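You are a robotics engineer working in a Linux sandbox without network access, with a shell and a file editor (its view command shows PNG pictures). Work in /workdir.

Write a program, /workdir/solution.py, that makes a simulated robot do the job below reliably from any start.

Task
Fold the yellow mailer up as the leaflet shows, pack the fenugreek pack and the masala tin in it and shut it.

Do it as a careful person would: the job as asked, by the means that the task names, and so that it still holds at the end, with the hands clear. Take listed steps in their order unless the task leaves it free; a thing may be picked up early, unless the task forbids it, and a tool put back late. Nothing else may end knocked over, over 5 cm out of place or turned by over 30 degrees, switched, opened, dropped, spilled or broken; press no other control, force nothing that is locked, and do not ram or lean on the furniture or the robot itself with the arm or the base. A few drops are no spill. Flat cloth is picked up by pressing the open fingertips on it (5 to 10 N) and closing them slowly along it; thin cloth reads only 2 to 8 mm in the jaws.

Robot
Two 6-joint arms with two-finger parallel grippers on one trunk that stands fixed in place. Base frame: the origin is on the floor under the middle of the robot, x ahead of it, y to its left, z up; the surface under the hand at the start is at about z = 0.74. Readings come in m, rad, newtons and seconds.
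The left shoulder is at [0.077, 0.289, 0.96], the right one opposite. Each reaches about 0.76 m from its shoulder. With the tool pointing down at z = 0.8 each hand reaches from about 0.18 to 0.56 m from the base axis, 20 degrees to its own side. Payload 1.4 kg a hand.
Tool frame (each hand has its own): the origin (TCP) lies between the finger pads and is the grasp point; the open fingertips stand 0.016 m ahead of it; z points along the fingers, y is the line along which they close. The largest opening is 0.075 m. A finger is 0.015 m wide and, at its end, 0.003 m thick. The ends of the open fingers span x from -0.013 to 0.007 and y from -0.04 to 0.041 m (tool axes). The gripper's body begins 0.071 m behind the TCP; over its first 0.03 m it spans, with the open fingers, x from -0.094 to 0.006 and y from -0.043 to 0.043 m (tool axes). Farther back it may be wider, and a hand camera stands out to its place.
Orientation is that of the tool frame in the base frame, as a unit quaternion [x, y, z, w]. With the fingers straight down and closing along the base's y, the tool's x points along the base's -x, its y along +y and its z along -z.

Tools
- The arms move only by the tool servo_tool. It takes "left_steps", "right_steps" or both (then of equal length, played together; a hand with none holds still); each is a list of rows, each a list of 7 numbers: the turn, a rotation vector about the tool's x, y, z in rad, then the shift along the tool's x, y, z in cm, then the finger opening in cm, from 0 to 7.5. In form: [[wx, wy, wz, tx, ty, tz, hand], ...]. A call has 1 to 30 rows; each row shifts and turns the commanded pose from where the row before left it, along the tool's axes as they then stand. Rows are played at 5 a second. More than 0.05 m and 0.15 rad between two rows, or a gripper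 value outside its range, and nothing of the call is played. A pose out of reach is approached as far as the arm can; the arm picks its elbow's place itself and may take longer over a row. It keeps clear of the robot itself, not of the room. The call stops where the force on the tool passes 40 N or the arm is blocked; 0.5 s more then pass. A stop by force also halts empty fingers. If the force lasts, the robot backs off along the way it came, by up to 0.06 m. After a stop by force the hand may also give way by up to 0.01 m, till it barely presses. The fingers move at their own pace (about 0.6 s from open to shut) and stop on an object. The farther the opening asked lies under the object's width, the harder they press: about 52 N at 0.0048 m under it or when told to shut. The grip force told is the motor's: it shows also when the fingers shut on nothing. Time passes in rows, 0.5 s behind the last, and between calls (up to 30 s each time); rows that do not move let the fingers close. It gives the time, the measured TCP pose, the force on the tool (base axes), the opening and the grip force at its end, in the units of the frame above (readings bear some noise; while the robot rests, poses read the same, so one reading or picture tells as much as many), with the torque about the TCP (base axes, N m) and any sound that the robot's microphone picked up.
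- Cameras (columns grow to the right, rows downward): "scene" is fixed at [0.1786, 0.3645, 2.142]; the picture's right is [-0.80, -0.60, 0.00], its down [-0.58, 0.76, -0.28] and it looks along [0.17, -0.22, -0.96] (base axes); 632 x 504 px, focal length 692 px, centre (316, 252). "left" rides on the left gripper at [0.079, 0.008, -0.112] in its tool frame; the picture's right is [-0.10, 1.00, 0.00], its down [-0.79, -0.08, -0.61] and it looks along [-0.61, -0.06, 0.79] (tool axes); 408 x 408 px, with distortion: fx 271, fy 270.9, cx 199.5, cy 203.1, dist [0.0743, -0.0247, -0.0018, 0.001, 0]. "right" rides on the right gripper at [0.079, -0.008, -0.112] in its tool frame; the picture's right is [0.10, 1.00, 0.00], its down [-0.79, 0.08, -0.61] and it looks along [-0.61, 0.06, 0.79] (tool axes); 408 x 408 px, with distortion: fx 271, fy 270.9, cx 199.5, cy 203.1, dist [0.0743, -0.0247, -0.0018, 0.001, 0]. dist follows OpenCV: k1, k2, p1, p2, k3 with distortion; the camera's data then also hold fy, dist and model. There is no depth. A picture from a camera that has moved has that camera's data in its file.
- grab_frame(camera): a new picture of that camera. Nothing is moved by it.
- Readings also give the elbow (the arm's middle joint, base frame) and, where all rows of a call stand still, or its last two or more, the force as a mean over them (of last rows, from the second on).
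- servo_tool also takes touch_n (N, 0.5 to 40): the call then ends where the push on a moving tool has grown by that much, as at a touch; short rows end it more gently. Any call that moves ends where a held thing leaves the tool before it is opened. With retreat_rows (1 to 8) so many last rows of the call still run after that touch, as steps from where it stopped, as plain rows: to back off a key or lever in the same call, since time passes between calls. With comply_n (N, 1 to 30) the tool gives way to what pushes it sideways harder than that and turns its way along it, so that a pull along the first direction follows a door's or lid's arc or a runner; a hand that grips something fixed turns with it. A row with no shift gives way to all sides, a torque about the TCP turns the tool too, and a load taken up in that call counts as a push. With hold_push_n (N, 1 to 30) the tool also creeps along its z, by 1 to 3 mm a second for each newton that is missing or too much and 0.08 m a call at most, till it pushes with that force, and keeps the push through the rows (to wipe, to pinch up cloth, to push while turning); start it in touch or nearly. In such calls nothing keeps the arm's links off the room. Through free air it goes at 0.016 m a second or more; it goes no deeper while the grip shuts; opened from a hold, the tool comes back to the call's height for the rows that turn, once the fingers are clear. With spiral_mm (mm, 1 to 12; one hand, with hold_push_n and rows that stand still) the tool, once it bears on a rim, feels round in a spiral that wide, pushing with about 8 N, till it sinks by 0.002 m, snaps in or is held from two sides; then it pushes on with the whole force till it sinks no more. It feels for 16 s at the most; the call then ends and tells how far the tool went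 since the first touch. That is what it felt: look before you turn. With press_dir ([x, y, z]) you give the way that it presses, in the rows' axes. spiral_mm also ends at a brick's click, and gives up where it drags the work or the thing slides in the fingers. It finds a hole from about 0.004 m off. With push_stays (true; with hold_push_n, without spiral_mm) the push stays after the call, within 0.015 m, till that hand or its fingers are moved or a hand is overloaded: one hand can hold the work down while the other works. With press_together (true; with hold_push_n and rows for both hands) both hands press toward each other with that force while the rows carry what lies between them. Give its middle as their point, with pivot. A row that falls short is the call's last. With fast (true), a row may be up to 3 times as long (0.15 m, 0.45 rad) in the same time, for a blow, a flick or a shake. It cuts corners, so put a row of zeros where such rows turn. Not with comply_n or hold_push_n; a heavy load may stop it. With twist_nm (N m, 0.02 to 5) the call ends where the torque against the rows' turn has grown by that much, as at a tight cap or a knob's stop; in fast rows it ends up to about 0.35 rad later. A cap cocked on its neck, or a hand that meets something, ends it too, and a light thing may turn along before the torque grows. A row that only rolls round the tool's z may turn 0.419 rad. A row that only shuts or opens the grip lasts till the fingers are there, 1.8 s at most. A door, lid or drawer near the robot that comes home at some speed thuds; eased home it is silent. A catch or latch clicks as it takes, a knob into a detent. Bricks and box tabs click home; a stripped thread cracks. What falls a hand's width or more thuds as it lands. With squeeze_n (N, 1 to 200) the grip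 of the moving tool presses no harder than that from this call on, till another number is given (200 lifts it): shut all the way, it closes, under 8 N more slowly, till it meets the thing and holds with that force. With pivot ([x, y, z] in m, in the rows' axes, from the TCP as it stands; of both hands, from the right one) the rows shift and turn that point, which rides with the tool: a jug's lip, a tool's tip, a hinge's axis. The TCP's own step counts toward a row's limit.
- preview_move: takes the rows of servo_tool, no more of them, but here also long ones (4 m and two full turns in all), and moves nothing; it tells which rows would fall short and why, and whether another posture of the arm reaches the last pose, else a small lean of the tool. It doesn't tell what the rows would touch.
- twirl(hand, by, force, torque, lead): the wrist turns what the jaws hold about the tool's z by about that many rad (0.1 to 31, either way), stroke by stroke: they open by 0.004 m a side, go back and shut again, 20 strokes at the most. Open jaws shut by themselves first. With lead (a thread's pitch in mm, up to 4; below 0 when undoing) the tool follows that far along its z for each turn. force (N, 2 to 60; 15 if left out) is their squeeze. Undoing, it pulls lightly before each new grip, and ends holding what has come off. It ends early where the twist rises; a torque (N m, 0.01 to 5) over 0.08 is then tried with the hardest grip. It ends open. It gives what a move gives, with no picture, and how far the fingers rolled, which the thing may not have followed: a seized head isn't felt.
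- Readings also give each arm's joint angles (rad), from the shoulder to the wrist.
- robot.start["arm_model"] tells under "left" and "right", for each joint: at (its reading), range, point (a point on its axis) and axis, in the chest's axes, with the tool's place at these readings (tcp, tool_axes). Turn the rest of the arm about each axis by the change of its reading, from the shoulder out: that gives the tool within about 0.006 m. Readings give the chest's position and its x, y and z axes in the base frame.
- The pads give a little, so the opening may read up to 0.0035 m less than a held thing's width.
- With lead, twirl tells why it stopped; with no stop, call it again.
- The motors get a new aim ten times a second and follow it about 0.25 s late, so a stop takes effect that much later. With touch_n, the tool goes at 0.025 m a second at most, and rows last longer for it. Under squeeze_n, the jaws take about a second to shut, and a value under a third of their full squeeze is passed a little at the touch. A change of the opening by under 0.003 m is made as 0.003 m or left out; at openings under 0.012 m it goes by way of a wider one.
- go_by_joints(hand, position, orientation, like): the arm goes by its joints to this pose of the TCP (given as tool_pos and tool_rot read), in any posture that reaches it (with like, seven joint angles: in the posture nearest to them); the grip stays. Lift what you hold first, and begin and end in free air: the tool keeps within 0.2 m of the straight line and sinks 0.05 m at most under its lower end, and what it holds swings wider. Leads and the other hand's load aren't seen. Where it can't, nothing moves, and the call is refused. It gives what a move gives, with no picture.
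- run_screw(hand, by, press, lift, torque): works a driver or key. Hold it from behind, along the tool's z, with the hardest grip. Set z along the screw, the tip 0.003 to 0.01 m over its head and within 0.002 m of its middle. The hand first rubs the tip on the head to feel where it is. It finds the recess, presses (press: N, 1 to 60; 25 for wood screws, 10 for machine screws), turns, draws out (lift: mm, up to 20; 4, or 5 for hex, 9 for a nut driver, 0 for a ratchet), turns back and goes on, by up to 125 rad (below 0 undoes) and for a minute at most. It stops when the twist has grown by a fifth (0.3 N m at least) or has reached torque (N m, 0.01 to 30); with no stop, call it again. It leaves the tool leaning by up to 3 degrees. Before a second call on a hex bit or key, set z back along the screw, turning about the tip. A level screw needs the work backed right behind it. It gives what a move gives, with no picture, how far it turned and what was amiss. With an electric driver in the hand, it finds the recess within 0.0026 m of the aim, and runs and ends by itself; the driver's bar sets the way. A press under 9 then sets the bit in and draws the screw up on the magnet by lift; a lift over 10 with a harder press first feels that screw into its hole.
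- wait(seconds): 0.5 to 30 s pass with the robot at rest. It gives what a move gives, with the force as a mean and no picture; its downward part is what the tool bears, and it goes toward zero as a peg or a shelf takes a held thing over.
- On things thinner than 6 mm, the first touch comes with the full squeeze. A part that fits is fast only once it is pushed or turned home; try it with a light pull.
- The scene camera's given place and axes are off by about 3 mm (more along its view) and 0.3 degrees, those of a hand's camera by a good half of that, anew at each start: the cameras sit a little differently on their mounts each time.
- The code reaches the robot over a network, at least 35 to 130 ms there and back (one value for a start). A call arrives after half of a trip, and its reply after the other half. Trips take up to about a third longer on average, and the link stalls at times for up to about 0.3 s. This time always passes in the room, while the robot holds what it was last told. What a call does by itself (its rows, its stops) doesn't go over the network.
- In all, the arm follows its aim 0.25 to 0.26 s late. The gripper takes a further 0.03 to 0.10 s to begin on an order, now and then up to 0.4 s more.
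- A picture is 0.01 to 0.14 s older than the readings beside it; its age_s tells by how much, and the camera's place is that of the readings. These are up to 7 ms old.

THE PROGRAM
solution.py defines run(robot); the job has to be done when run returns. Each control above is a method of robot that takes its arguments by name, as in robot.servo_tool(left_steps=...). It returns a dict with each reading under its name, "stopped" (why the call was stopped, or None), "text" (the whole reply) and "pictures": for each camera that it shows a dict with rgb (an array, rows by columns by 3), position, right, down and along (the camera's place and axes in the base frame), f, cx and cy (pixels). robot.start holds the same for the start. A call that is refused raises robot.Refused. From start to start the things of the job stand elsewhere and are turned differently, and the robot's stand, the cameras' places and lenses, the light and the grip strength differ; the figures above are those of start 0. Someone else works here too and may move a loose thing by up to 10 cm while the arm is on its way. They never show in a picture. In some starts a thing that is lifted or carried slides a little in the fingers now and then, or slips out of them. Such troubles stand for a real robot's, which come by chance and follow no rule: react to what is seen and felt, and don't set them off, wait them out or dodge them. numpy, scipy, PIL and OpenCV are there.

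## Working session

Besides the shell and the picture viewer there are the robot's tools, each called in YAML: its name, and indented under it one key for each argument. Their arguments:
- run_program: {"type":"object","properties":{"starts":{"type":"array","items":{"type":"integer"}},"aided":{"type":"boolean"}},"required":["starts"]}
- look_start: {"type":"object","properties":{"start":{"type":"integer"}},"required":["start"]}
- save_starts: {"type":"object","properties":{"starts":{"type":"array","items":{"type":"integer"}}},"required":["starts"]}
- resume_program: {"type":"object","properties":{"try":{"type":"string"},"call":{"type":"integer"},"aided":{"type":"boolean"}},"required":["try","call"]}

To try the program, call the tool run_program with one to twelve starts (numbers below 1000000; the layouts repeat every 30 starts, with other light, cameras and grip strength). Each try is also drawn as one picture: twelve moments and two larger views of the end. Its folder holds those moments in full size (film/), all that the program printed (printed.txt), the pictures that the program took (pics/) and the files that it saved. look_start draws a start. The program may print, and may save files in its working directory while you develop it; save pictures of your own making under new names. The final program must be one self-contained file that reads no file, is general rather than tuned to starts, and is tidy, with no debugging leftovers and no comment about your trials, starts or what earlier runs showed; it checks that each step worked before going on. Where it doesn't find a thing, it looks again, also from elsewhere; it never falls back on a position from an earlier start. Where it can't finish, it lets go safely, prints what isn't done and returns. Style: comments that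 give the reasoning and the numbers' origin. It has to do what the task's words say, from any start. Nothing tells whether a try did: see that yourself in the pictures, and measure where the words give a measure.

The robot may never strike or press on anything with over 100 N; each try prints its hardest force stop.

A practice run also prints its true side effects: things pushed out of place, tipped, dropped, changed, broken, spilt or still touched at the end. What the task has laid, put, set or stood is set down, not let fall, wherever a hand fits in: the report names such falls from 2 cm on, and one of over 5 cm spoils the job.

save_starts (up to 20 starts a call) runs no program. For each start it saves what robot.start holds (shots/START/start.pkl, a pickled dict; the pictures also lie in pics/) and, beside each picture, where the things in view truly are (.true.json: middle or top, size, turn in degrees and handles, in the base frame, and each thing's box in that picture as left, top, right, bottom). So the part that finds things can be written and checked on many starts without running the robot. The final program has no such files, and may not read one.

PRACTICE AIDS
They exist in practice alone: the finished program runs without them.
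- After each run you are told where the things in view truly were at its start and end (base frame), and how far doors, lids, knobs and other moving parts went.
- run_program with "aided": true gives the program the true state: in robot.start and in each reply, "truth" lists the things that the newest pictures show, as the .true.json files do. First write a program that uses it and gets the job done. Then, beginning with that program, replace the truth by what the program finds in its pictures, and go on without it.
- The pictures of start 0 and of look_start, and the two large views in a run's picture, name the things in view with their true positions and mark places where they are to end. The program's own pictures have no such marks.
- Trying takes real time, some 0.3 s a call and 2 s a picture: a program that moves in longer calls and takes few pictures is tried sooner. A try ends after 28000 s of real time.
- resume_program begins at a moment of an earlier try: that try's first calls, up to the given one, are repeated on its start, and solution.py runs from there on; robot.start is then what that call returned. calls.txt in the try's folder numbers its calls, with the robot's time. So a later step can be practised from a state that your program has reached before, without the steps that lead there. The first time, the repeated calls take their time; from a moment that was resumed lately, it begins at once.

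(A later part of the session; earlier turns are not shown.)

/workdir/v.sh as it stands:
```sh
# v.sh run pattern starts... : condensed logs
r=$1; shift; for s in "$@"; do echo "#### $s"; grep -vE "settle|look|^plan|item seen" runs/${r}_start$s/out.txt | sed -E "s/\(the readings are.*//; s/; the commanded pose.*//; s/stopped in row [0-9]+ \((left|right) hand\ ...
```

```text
truly, at the end (base frame, m): yellow mailer middle [0.492, 0.191, 0.742], turned -67.0 degrees; fenugreek pack middle [0.527, -0.17, 0.758], turned -81.0 degrees; yellow mailer inside top [0.496, 0.192, 0.743], turned -67.0 degrees; masala tin middle [0.434, -0.185, 0.758], turned -81.0 degrees; bamboo board middle [0.48, -0.177, 0.744], turned -81.0 degrees; yellow mailer right front ear middle [0.476, 0.045, 0.77], turned to 0.4 degrees (shut 90.0, open 0.0); yellow mailer right inner wall middle [0.572, 0.003, 0.743], turned to 0.0 degrees (shut 90.0, open 0.0); yellow mailer left inner wall middle [0.413, 0.379, 0.742], turned to 0.4 degrees (shut 90.0, open 0.0); yellow mailer left back ear middle [0.524, 0.342, 0.754], turned to 0.8 degrees (shut 90.0, open 0.0); yellow mailer left wall top middle [0.426, 0.347, 0.742], turned to 1.0 degrees (shut 90.0, open 0.0); yellow mailer left lid wing middle [0.608, 0.365, 0.793], turned to 0.0 degrees (shut 90.0, open 0.0); yellow mailer right wall top middle [0.558, 0.034, 0.742], turned to 0.0 degrees (shut 90.0, open 0.0); yellow mailer left outer wall middle [0.44, 0.315, 0.742], turned to 0.0 degrees (shut 90.0, open 0.0); yellow mailer left front ear middle [0.376, 0.28, 0.77], turned to 0.0 degrees (shut 90.0, open 0.0); yellow mailer right outer wall middle [0.545, 0.066, 0.742], turned to 0.6 degrees (shut 90.0, open 0.0); yellow mailer front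 wall middle [0.426, 0.162, 0.771], turned to 69.4 degrees (shut 90.0, open 0.0)
truly, parts that move: yellow mailer left inner wall turns from 90 (shut) to 0 (open) degrees: 0 at the start, 0 to 0.5 on the way, 0.4 at the end; yellow mailer left wall top turns from 90 (shut) to 0 (open) degrees: 0 at the start, 0 to 1.4 on the way, 1 at the end; yellow mailer left outer wall turns from 90 (shut) to 0 (open) degrees: 0 at the start, -1.3 to 0.3 on the way, 0 at the end; yellow mailer left front ear turns from 90 (shut) to 0 (open) degrees: -0 at the start, -0 to -0 on the way, 0 at the end; yellow mailer left back ear turns from 90 (shut) to 0 (open) degrees: 0 at the start, -3.9 to 0.8 on the way, 0.8 at the end; yellow mailer left lid wing turns from 90 (shut) to 0 (open) degrees: 0 at the start, 0 to 0 on the way, 0 at the end; yellow mailer front wall turns from 90 (shut) to 0 (open) degrees: 0 at the start, 0 to 121 on the way, 69.4 at the end; yellow mailer back wall turns from 90 (shut) to 0 (open) degrees: -0 at the start, -0 to 62.2 on the way, 24.5 at the end

start 41: the program ran to its end; ended at 50 s after 27 calls; force stops 0; side effects: none; picture: runs/091_start41/film.png
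truly, at the start (base frame, m): yellow mailer middle [0.335, 0.116, 0.741], turned -74.0 degrees; fenugreek pack middle [0.569, -0.305, 0.758], turned -50.0 degrees; yellow mailer inside top [0.339, 0.117, 0.743], turned -74.0 degrees; masala tin middle [0.497, -0.365, 0.758], turned -50.0 degrees; yellow mailer front wall middle [0.246, 0.09, 0.741], turned to 0.0 degrees (shut 90.0, open 0.0); yellow mailer right front ear middle [0.282, -0.032, 0.741], turned to -0.0 degrees (shut 90.0, open 0.0); yellow mailer right outer wall middle [0.372, -0.014, 0.741], turned to 0.0 degrees (shut 90.0, open 0.0); yellow mailer right wall top middle [0.382, -0.047, 0.741], turned to 0.0 degrees (shut 90.0, open 0.0); yellow mailer left front ear middle [0.211, 0.213, 0.741], turned to -0.0 degrees (shut 90.0, open 0.0); yellow mailer back wall middle [0.424, 0.142, 0.741], turned to -0.0 degrees (shut 90.0, open 0.0); yellow mailer right inner wall middle [0.391, -0.08, 0.741], turned to 0.0 degrees (shut 90.0, open 0.0); yellow mailer right back ear middle [0.458, 0.019, 0.741], turned to 0.0 degrees (shut 90.0, open 0.0); yellow mailer left outer wall middle [0.297, 0.246, 0.741], turned to 0.0 degrees (shut 90.0, open 0.0); yellow mailer left wall top middle [0.288, 0.279, 0.741], turned to 0.0 degrees (shut 90.0, open 0.0); yellow mailer left back ear middle [0.388, 0.264, 0.741], turned to 0.0 degrees (shut 90.0, open 0.0); yellow mailer left inner wall middle [0.278, 0.312, 0.741], turned to 0.0 degrees (shut 90.0, open 0.0)
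truly, at the end (base frame, m): yellow mailer middle [0.336, 0.124, 0.768], turned -76.0 degrees; fenugreek pack middle [0.569, -0.305, 0.758], turned -50.0 degrees; yellow mailer inside top [0.34, 0.125, 0.767], turned -76.0 degrees; masala tin middle [0.497, -0.365, 0.758], turned -50.0 degrees; yellow mailer right front ear middle [0.286, -0.019, 0.807], turned to 1.3 degrees (shut 90.0, open 0.0); yellow mailer front wall middle [0.254, 0.105, 0.806], turned to 0.2 degrees (shut 90.0, open 0.0); yellow mailer right outer wall middle [0.368, -0.007, 0.768], turned to 0.2 degrees (shut 90.0, open 0.0); yellow mailer right wall top middle [0.377, -0.041, 0.768], turned to -0.2 degrees (shut 90.0, open 0.0); yellow mailer right inner wall middle [0.385, -0.074, 0.768], turned to 0.1 degrees (shut 90.0, open 0.0); yellow mailer left front ear middle [0.225, 0.229, 0.806], turned to 0.8 degrees (shut 90.0, open 0.0); yellow mailer right back ear middle [0.45, 0.021, 0.742], turned to -0.4 degrees (shut 90.0, open 0.0); yellow mailer left outer wall middle [0.304, 0.256, 0.768], turned to 0.1 degrees (shut 90.0, open 0.0); yellow mailer left wall top middle [0.296, 0.29, 0.768], turned to 0.6 degrees (shut 90.0, open 0.0); yellow mailer left inner wall middle [0.288, 0.323, 0.768], turned to 0.4 degrees (shut 90.0, open 0.0); yellow mailer back wall middle [0.421, 0.145, 0.742], turned to 24.8 degrees (shut 90.0, open 0.0); yellow mailer left back ear middle [0.39, 0.269, 0.742], turned to -0.0 degrees (shut 90.0, open 0.0)
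truly, parts that move: yellow mailer front wall turns from 90 (shut) to 0 (open) degrees: 0 at the start, 0 to 0.2 on the way, 0.2 at the end; yellow mailer right front ear turns from 90 (shut) to 0 (open) degrees: -0 at the start, -0 to 1.3 on the way, 1.3 at the end; yellow mailer right outer wall turns from 90 (shut) to 0 (open) degrees: 0 at the start, -5.2 to 0.2 on the way, 0.2 at the end; yellow mailer right wall top turns from 90 (shut) to 0 (open) degrees: 0 at the start, -0.2 to 1.2 on the way, -0.2 at the end; yellow mailer left front ear turns from 90 (shut) to 0 (open) degrees: -0 at the start, -0 to 0.8 on the way, 0.8 at the end; yellow mailer back wall turns from 90 (shut) to 0 (open) degrees: -0 at the start, -0 to 62.9 on the way, 24.8 at the end; yellow mailer right inner wall turns from 90 (shut) to 0 (open) degrees: 0 at the start, 0 to 1.3 on the way, 0.1 at the end; yellow mailer right back ear turns from 90 (shut) to 0 (open) degrees: 0 at the start, -5.1 to 0 on the way, -0.4 at the end
```

```bash
cd /workdir; for s in 30 31 32 33 34 35 36 37 38 39 40 41; do echo "## $s $(grep -E 'Error|Trouble' runs/091_start$s/out.txt | tail -1 | cut -c1-150) $(grep -A40 CRASH runs/091_start$s/out.txt | grep -E 'File' | tail -2 | sed 's/.*line//' | tr '\n' ' ')"; done; G='^zz' H=60 W=140 sh v.sh 091 39 36
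```

```text
## 30 TypeError: slice indices must be integers or None or have an __index__ method  1697, in plan  1714, in better_place 
## 31 TypeError: slice indices must be integers or None or have an __index__ method  1697, in plan  1714, in better_place 
## 32 TypeError: slice indices must be integers or None or have an __index__ method  1697, in plan  1714, in better_place 
## 33 TypeError: slice indices must be integers or None or have an __index__ method  1697, in plan  1714, in better_place 
## 34 TypeError: slice indices must be integers or None or have an __index__ method  1697, in plan  1714, in better_place 
## 35 TypeError: slice indices must be integers or None or have an __index__ method  1697, in plan  1714, in better_place 
## 36 TypeError: slice indices must be integers or None or have an __index__ method  1697, in plan  1714, in better_place 
## 37 TypeError: slice indices must be integers or None or have an __index__ method  1697, in plan  1714, in better_place 
## 38 TypeError: slice indices must be integers or None or have an __index__ method  1697, in plan  1714, in better_place 
## 39 TypeError: slice indices must be integers or None or have an __index__ method  1697, in plan  1714, in better_place 
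## 40 TypeError: slice indices must be integers or None or have an __index__ method  1697, in plan  1714, in better_place 
## 41 TypeError: slice indices must be integers or None or have an __index__ method  1697, in plan  1714, in better_place 
#### 39
9 == t=14 [ 345.1  127.3 -126.7] q94  
-- back wall not lifted 0
 engaged -0.5 55.2
18 l -117 72 30 F 0 -3 16 w55 tilt1 BW=63 LBE=-2
 levered 62 55.2
20 l -117 88 24 F -0 -3 8 w55 tilt2 BW=39 LFE=2 LOW=2 LBE=1
21 l -118 94 31 F -1 -1 -1 w59 B(-4 4 -3) tilt7 B=7 BW=27 LOW=0
22 l -123 97 70 F -1 0 -1 w75 B(-3 4 -2) B=0
26 == t=47 [ 350.5  126.8 -128.2] q73  
-- front wall not lifted 0
-- tip 25.805297481716796
30 r 71 108 3 F 1 -0 2 w0 tilt27 B=27
37 == t=72 [ 351.   126.6 -128.4] q84 tilt27 
-- front wall not lifted 1
-- raise_front 120
41 l 16 -84 57 F -0 -2 3 w3 B(-2 -5 0) tilt7 B=7 FW=62 BW=23
42 l 15 -44 38 F -0 -4 9 w3 B(-2 -6 0) B=0 FW=122
44 l 15 -68 46 F -1 2 7 w3 B(-2 -5 0) FW=90
45 l 13 -66 89 F -0 0 -1 w44 B(-2 -5 0) FW=70
49 == t=102 [ 348.9  130.1 -128.3] q77  
-- front wall not up 0
-- raise_front 140
54 r -59 -73 40 F -4 -4 11 w3 FW=79
55 r -59 -27 25 F 3 -1 9 w3 B(4 2 2) RFE=-4 FW=138 LFE=-4
56 wait B(4 2 2) RFE=-6 LFE=-6
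57 r -57 -66 43 F 6 1 3 w3 B(4 2 1) RFE=-1 FW=88 LFE=-1
58 r -36 -75 78 F -7 -2 -1 w44 B(6 -9 4) tilt23 B=23 FW=76
63 == t=142 [ 374.5  -31.1 -111. ] q87 tilt28 B=28 FW=79 BW=28 
-- lid not lifted 0
-- lift_lid 136
CRASH Traceback (most recent call last):
  File "solution.py", line 2241, in run
    try: main(g)
         ~~~~^^^
  File "<string>", line 25, in main
  File "solution.py", line 2154, in raise_walls
    self.work_off(('lid not lifted', lambda: angle(BACK) < 64, lambda _: self.lift_lid(136, WALL_SPOTS), 5))
    ~~~~~~~~~~~~~^^^^^^^^^^^^^^^^^^^^^^^^^^^^^^^^^^^^^^^^^^^^^^^^^^^^^^^^^^^^^^^^^^^^^^^^^^^^^^^^^^^^^^^^^^^
  File "solution.py", line 2081, in work_off
    self.attempt(what, act, tried[what] - 1)
    ~~~~~~~~~~~~^^^^^^^^^^^^^^^^^^^^^^^^^^^^
  File "<string>", line 10, in attempt
  File "solution.py", line 2154, in <lambda>
    self.work_off(('lid not lifted', lambda: angle(BACK) < 64, lambda _: self.lift_lid(136, WALL_SPOTS), 5))
                                                                         ~~~~~~~~~~~~~^^^^^^^^^^^^^^^^^
  File "<string>", line 15, in new
  File "solution.py", line 2141, in lift_lid
    self.push([{BACK: (self.angle(BACK) + to) / 2, 'lid': 8}, {BACK: to, 'lid': 16}], LID_SPOTS, pins(holds),
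    ~~~~~~~~~^^^^^^^^^^^^^^^^^^^^^^^^^^^^^^^^^^^^^^^^^^^^^^^^^^^^^^^^^^^^^^^^^^^^^^^^^^^^^^^^^^^^^^^^^^^^^^^^
              (BACK, 'lid'), 0.45 * to, [(0, 0), (0, -20), (0, -40)], SIDEWAYS)
              ^^^^^^^^^^^^^^^^^^^^^^^^^^^^^^^^^^^^^^^^^^^^^^^^^^^^^^^^^^^^^^^^^
  File "solution.py", line 1882, in push
    hand, i, j = self.plan(work, hold)
                 ~~~~~~~~~^^^^^^^^^^^^
  File "solution.py", line 1697, in plan
    haul = self.better_place(work, hold, best[0] + 0.45 if best else -9)
  File "solution.py", line 1714, in better_place
    for gripped in (True, False)[self.angle(FRONT) < 36:]:
                   ~~~~~~~~~~~~~^^^^^^^^^^^^^^^^^^^^^^^^^
TypeError: slice indices must be integers or None or have an __index__ method
#### 36
10 == t=20 [ 445.3  137.2 -122.8] q93  
-- back wall not lifted 0
 engaged -0.5 55.1
21 l 119 70 26 F 1 -3 14 w55 BW=62 RBE=-5
 levered 62 55.0
23 l 118 87 20 F 0 0 4 w55 tilt1 ROW=3 BW=39 RBE=1
24 l 118 91 26 F -0 -0 -1 w59 B(1 5 1) tilt22 B=22 ROW=0 BW=26
25 l 121 100 71 F -0 1 -1 w75 tilt17 B=17
31 == t=62 [ 447.2  136.6 -123.4] q78 B=0 
-- front wall not lifted 0
-- tip 24.871969134293693
36 l 3 108 4 F 1 -6 1 w0 tilt22 B=22
43 == t=82 [ 448.2  135.9 -123.5] q83 tilt22 
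-- front wall not lifted 1
-- raise_front 140
49 r 28 -79 48 F -0 -2 9 w3 B(9 3 2) B=0 FW=62 BW=24
50 r 14 -17 33 F 5 1 11 w2 B(-0 8 -1) FW=138 RFE=-4 LFE=-4
51 wait B(-0 8 -1) RFE=-7 LFE=-7
52 r 13 -60 53 F -2 1 6 w2 B(-3 4 -1) FW=87 RFE=-1 LFE=-1
53 r 48 -72 77 F -3 0 -1 w44 B(-3 4 -1) FW=81
58 == t=120 [ 456.2  135.6 -123.6] q81  
-- lid not lifted 0
-- lift_lid 136
66 r 127 -43 77 F 2 3 2 w0 B(2 -90 -29) tilt1 BW=59 RLW=2 L=3
68 r 160 138 136 F -0 1 -1 w0 B(2 -90 -29) BW=30 L=1
74 == t=158 [ 381.   180.7 -152.5] q79  
-- lid not lifted 1
-- lift_lid 136
CRASH Traceback (most recent call last):
  File "solution.py", line 2241, in run
    try: main(g)
         ~~~~^^^
  File "<string>", line 25, in main
  File "solution.py", line 2154, in raise_walls
    self.work_off(('lid not lifted', lambda: angle(BACK) < 64, lambda _: self.lift_lid(136, WALL_SPOTS), 5))
    ~~~~~~~~~~~~~^^^^^^^^^^^^^^^^^^^^^^^^^^^^^^^^^^^^^^^^^^^^^^^^^^^^^^^^^^^^^^^^^^^^^^^^^^^^^^^^^^^^^^^^^^^
  File "solution.py", line 2081, in work_off
    self.attempt(what, act, tried[what] - 1)
    ~~~~~~~~~~~~^^^^^^^^^^^^^^^^^^^^^^^^^^^^
  File "<string>", line 10, in attempt
  File "solution.py", line 2154, in <lambda>
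    self.work_off(('lid not lifted', lambda: angle(BACK) < 64, lambda _: self.lift_lid(136, WALL_SPOTS), 5))
                                                                         ~~~~~~~~~~~~~^^^^^^^^^^^^^^^^^
  File "<string>", line 15, in new
  File "solution.py", line 2141, in lift_lid
    self.push([{BACK: (self.angle(BACK) + to) / 2, 'lid': 8}, {BACK: to, 'lid': 16}], LID_SPOTS, pins(holds),
    ~~~~~~~~~^^^^^^^^^^^^^^^^^^^^^^^^^^^^^^^^^^^^^^^^^^^^^^^^^^^^^^^^^^^^^^^^^^^^^^^^^^^^^^^^^^^^^^^^^^^^^^^^
              (BACK, 'lid'), 0.45 * to, [(0, 0), (0, -20), (0, -40)], SIDEWAYS)
              ^^^^^^^^^^^^^^^^^^^^^^^^^^^^^^^^^^^^^^^^^^^^^^^^^^^^^^^^^^^^^^^^^
  File "solution.py", line 1882, in push
    hand, i, j = self.plan(work, hold)
                 ~~~~~~~~~^^^^^^^^^^^^
  File "solution.py", line 1697, in plan
    haul = self.better_place(work, hold, best[0] + 0.45 if best else -9)
  File "solution.py", line 1714, in better_place
    for gripped in (True, False)[self.angle(FRONT) < 36:]:
                   ~~~~~~~~~~~~~^^^^^^^^^^^^^^^^^^^^^^^^^
TypeError: slice indices must be integers or None or have an __index__ method
```

```bash
cd /workdir; for s in 30 31 32 33 34 35 37 38 40 41; do echo "## $s"; sed '/^CRASH/,$d' runs/091_start$s/out.txt | grep -E "==|^--|TROUBLE|!!|look|B\(-?[0-9]{2,}|B\(-?[0-9]+ -?[0-9]{2,}|engaged" | grep -v "not lifted\|not up" | cut -c1-110; done; grep -E "^plan|look" runs/091_start36/out.txt runs/091_start39/out.txt | cut -c17-
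```

```text
## 30
9 == t=13 [400.5 159.7 -63.5] q92  
12 look l [-6.7  3.4  1.3] q60 of 106
 engaged -0.5 55.2
28 == t=47 [373.8 257.3 -57.6] q93 tilt22 B=22 BW=23 
-- raise_front 140
## 31
8 == t=12 [367.  187.2 -79.6] q97  
 engaged -0.5 55.1
25 == t=45 [376.1 183.2 -78.3] q84 tilt26 B=26 ROW=0 
-- raise_front 120
27 look r [ 6.1  1.6 -3.5] q79 of 190
29 r 70 -89 47 F 1 -3 3 w7 B(5 11 2) tilt5 B=0 FW=34
30 r 62 -11 53 F 2 -2 11 w2 B(2 32 -1) FW=112
32 r 61 -52 57 F 1 3 8 w2 B(2 14 -1) FW=85
33 r 93 -67 82 F -2 2 -0 w44 B(2 15 0) FW=64
38 == t=73 [389.2 188.5 -78.5] q67  
-- raise_front 140
## 32
8 == t=15 [ 313.8  235.2 -115.1] q88  
10 look l [-3.2 -0.8  7.2] q70 of 109
 engaged -0.5 55.1
21 l -120 96 33 F -0 -2 1 w59 B(-4 12 -2) tilt27 B=27 LOW=0 LBE=1 BW=27
22 l -125 100 72 F -0 -0 -0 w75 B(-3 10 -1) tilt9 B=9
26 == t=49 [ 324.8  234.  -115.8] q71 B=0 
-- tip 27.08572617235855
29 look l [-7.3 -2.  -0.2] q64 of 177
37 == t=70 [ 325.6  232.8 -115.9] q82 tilt27 
-- raise_front 120
41 !! ['stopped in row 2 (left hand): the held thing left the tool; the commanded pose is now the measured one
TROUBLE the left arm was stopped: stopped in row 2 (left hand): the held thing left the tool; the commanded po
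42 l -72 -98 108 F 1 1 -1 w33 B(2 10 0) tilt23 B=23
47 == t=93 [ 335.1  226.6 -116.3] q72 tilt23 !B~32/23 !FW~3/21
-- raise_front 120
59 == t=122 [ 333.6  226.8 -116.5] q73  
-- raise_front 140
## 33
9 == t=14 [397.7  75.  -68.3] q91  
11 look l [-4.1 -3.3 -5.3] q58 of 73
 engaged -0.5 55.0
25 == t=41 [398.3  73.9 -68.8] q80  
-- tip 27.266619934912256
27 look l [-4.9  2.5 -1.2] q60 of 105
36 == t=63 [398.5  73.8 -68.8] q83 tilt27 
-- raise_front 140
44 l 22 -71 48 F 1 0 8 w2 B(-3 -12 1) LFE=-1 RFE=-1 FW=90
45 l 10 -69 88 F 2 1 1 w44 B(-3 -12 1) FW=81
50 == t=99 [388.9  71.9 -68.5] q79  
-- lift_lid 136
## 34
9 == t=16 [462.7  84.9 -77.6] q94  
 engaged -0.5 51.7
20 look l [-2.7  3.9 -0.7] q55 of 77
 engaged 1.5 54.9
29 !! ['stopped in row 12 (left hand): the held thing left the tool; the commanded pose is now the measured on
30 l -120 82 21 F 1 5 -0 w75 B(13 2 4) LBE=0 BW=2
31 look l [-7.   5.6 -2.3] q51 of 75
39 !! ['stopped in row 7 (left hand): the force on the tool passed its limit at 40 N (the readings are from af
 engaged -2 55.0
43 !! ['stopped in row 8 (left hand): the held thing left the tool; the commanded pose is now the measured one
45 look l [  1.3 -11.4   0.6] q64 of 69
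 engaged 0.5 55.0
62 == t=105 [458.8  80.2 -82.8] q80  
-- tip 26.28878798398516
64 look l [ 1.  -3.4 -1.4] q52 of 163
73 == t=128 [458.7  80.  -82.6] q81 tilt26 
-- raise_front 120
77 l -68 -89 57 F 1 -2 2 w8 B(-3 15 -2) tilt13 B=13 FW=21 BW=24
78 l -62 -31 53 F -2 -3 14 w7 B(-1 34 -0) B=0 FW=89
80 l -60 -53 53 F -1 4 5 w4 B(-0 29 -0) FW=72
81 l -92 -70 79 F -1 -1 -2 w44 B(1 29 -0) FW=50
85 == t=156 [487.1  81.3 -83.4] q79  
-- raise_front 140
## 35
9 == t=14 [ 368.6   46.3 -111.3] q97  
 engaged -0.5 49.2
17 look l [ 0.4  8.  -1.2] q69 of 106
 engaged 1.5 49.4
 engaged -2 55.0
40 == t=70 [ 357.6   49.2 -112.5] q74 B=0 
-- tip 25.681953073585067
42 look r [-2.7 -3.6 -3.4] q47 of 180
52 == t=98 [ 357.6   49.6 -112.4] q79 tilt26 
-- raise_front 140
57 r -20 -85 28 F 2 -1 1 w0 B(-4 33 -7) B=0
TROUBLE the jaws shut on nothing
64 == t=134 [ 388.1   41.5 -119.1] q76  
-- tip 23.944671750142135
66 look l [-6.7 -5.1 -1.8] q54 of 128
75 == t=158 [ 388.4   41.6 -119. ] q81 tilt24 
-- raise_front 140
82 r -25 -74 46 F -2 0 6 w3 B(12 10 2) B=0 FW=66
92 == t=207 [ 386.1   45.1 -118.8] q77  
-- lift_lid 136
## 37
9 == t=14 [ 386.8  102.9 -110.7] q93  
11 look r [ 7.1  3.7 -1.4] q59 of 87
 engaged -0.5 54.9
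17 !! ['stopped in row 30 (right hand): the held thing left the tool; the commanded pose is now the measured o
18 r 124 84 16 F -3 2 -1 w75 B(-1 12 -3) tilt16 B=16
19 look r [-0.7 -5.5 -2.8] q47 of 72
25 r 121 93 3 F -0 -1 7 w75 B(-1 11 -2) B=0
26 r 123 87 -4 F 2 1 26 w74 B(-1 11 -2) BW=12
27 r 123 91 -4 F -1 2 27 w54 B(-2 10 -3) tilt1 BW=15
 engaged 1.5 54.2
37 == t=68 [ 395.6  102.4 -110.7] q81  
-- tip 32.381915337400606
40 look l [-4.3 -3.6 16.3] q60 of 184
48 == t=93 [ 396.2  102.7 -111. ] q89 tilt33 
-- raise_front 140
53 r 27 -78 42 F -0 -0 1 w0 B(8 24 -7) B=0 BW=31
TROUBLE the jaws shut on nothing
58 == t=110 [ 415.5   90.  -118. ] q83  
-- tip 31.65157510538088
69 == t=131 [ 416.5   89.5 -118. ] q86 tilt32 
-- raise_front 140
74 r -4 -71 49 F -1 -0 2 w2 B(15 7 3) B=0 FW=72
77 r -24 -73 52 F -2 0 8 w2 B(1 -12 -0) FW=90 RFE=-1 LFE=-1
78 r -6 -74 78 F -5 1 -0 w44 B(1 -12 -0) FW=81
83 == t=164 [ 406.6   95.  -117.9] q83  
-- lift_lid 136
91 r 128 -49 78 F 3 3 1 w0 B(-20 -58 -19) tilt1 RLW=9
99 == t=200 [ 405.4   92.5 -116.3] q82  
-- lift_lid 136
106 r 130 -49 78 F 2 2 3 w0 B(-18 -56 -20) tilt1 RLW=9
114 == t=236 [ 396.    92.3 -117.8] q81  
-- lift_lid 136
121 r 130 -49 78 F 2 2 3 w0 B(-19 -52 -18) RLW=8
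123 r 154 138 141 F 0 -0 -2 w0 B(-6 -27 -8) BW=39 RLW=1
129 == t=273 [ 374.1  109.8 -126.1] q83  
-- lift_lid 136
145 == t=312 [ 373.9  109.9 -126.2] q91  
152 r 104 12 4 F -0 2 2 w0 B(-2 -34 -10) BW=83
153 r 107 7 1 F -0 6 10 w0 B(-2 -37 -11) BW=80
154 r 102 105 73 F 1 -1 -1 w0 B(-2 -37 -11) BW=77
160 == t=344 [ 346.1  132.1 -137.2] q91  
167 r 108 18 4 F 1 2 2 w0 B(-0 -30 -10) BW=83
168 r 114 12 2 F -0 1 7 w0 B(-1 -33 -11) RBE=1
169 r 100 103 79 F -2 0 -1 w0 B(-1 -33 -11) BW=77
175 == t=375 [ 323.8  157.5 -147.7] q85  
-- left front ear not in 0
## 38
10 == t=21 [440.  284.  -67.3] q91  
 engaged -0.5 54.9
31 == t=67 [442.7 277.3 -63.3] q81 tilt24 B=24 
-- raise_front 120
45 == t=105 [441.5 281.4 -63.3] q79 tilt1 
-- raise_front 140
## 40
9 == t=12 [501.8 187.2 -64.9] q94  
11 look l [-2.1  1.2  0.6] q58 of 78
 engaged -0.5 54.9
26 == t=41 [502.  189.8 -67.2] q78 tilt24 
-- raise_front 120
39 == t=72 [497.  191.9 -67.2] q77  
-- raise_front 140
## 41
9 == t=15 [338.1 116.3 -73.8] q95  
 engaged -0.5 55.2
27 == t=50 [333.9 122.3 -76.2] q85 tilt25 B=25 ROW=0 BW=25 
-- raise_front 120
/out.txt:plan 1.98 left room 38 [118 91 12 h173 l-18,-20]
/out.txt:plan 1.98 left room 16 [118 88 17 h170 l-18,-29]
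/out.txt:plan 1.99 left room 38 [0 99 31 h0 l-0,-10]
/out.txt:34 look l [0. 0. 0.] NOFIT
/out.txt:plan 1.63 right room 9 [15 -97 67 h21 l45,-16]
/out.txt:47 look r [-0.2 -6.5 -8.7] q83 of 162
/out.txt:plan 0.72 right room 14 [-158 -25 2 h-52 l-27,-25] [130 197 36 h-57 l50,20]
/out.txt:plan 1.91 left room 40 [-118 91 12 h4 l12,-21]
/out.txt:plan 1.72 left room 17 [-118 88 17 h6 l12,-30]
/out.txt:11 look l [-3.6 -0.4  7.1] q72 of 109
/out.txt:plan 2.00 right room 17 [70 97 33 h60 l-0,5]
/out.txt:28 look r [3.  3.  0.1] q57 of 187
/out.txt:plan 1.50 left room 8 [15 -91 67 h-0 l-0,-22]
/out.txt:plan 1.61 right room 15 [-57 -79 41 h6 l30,-9]
```

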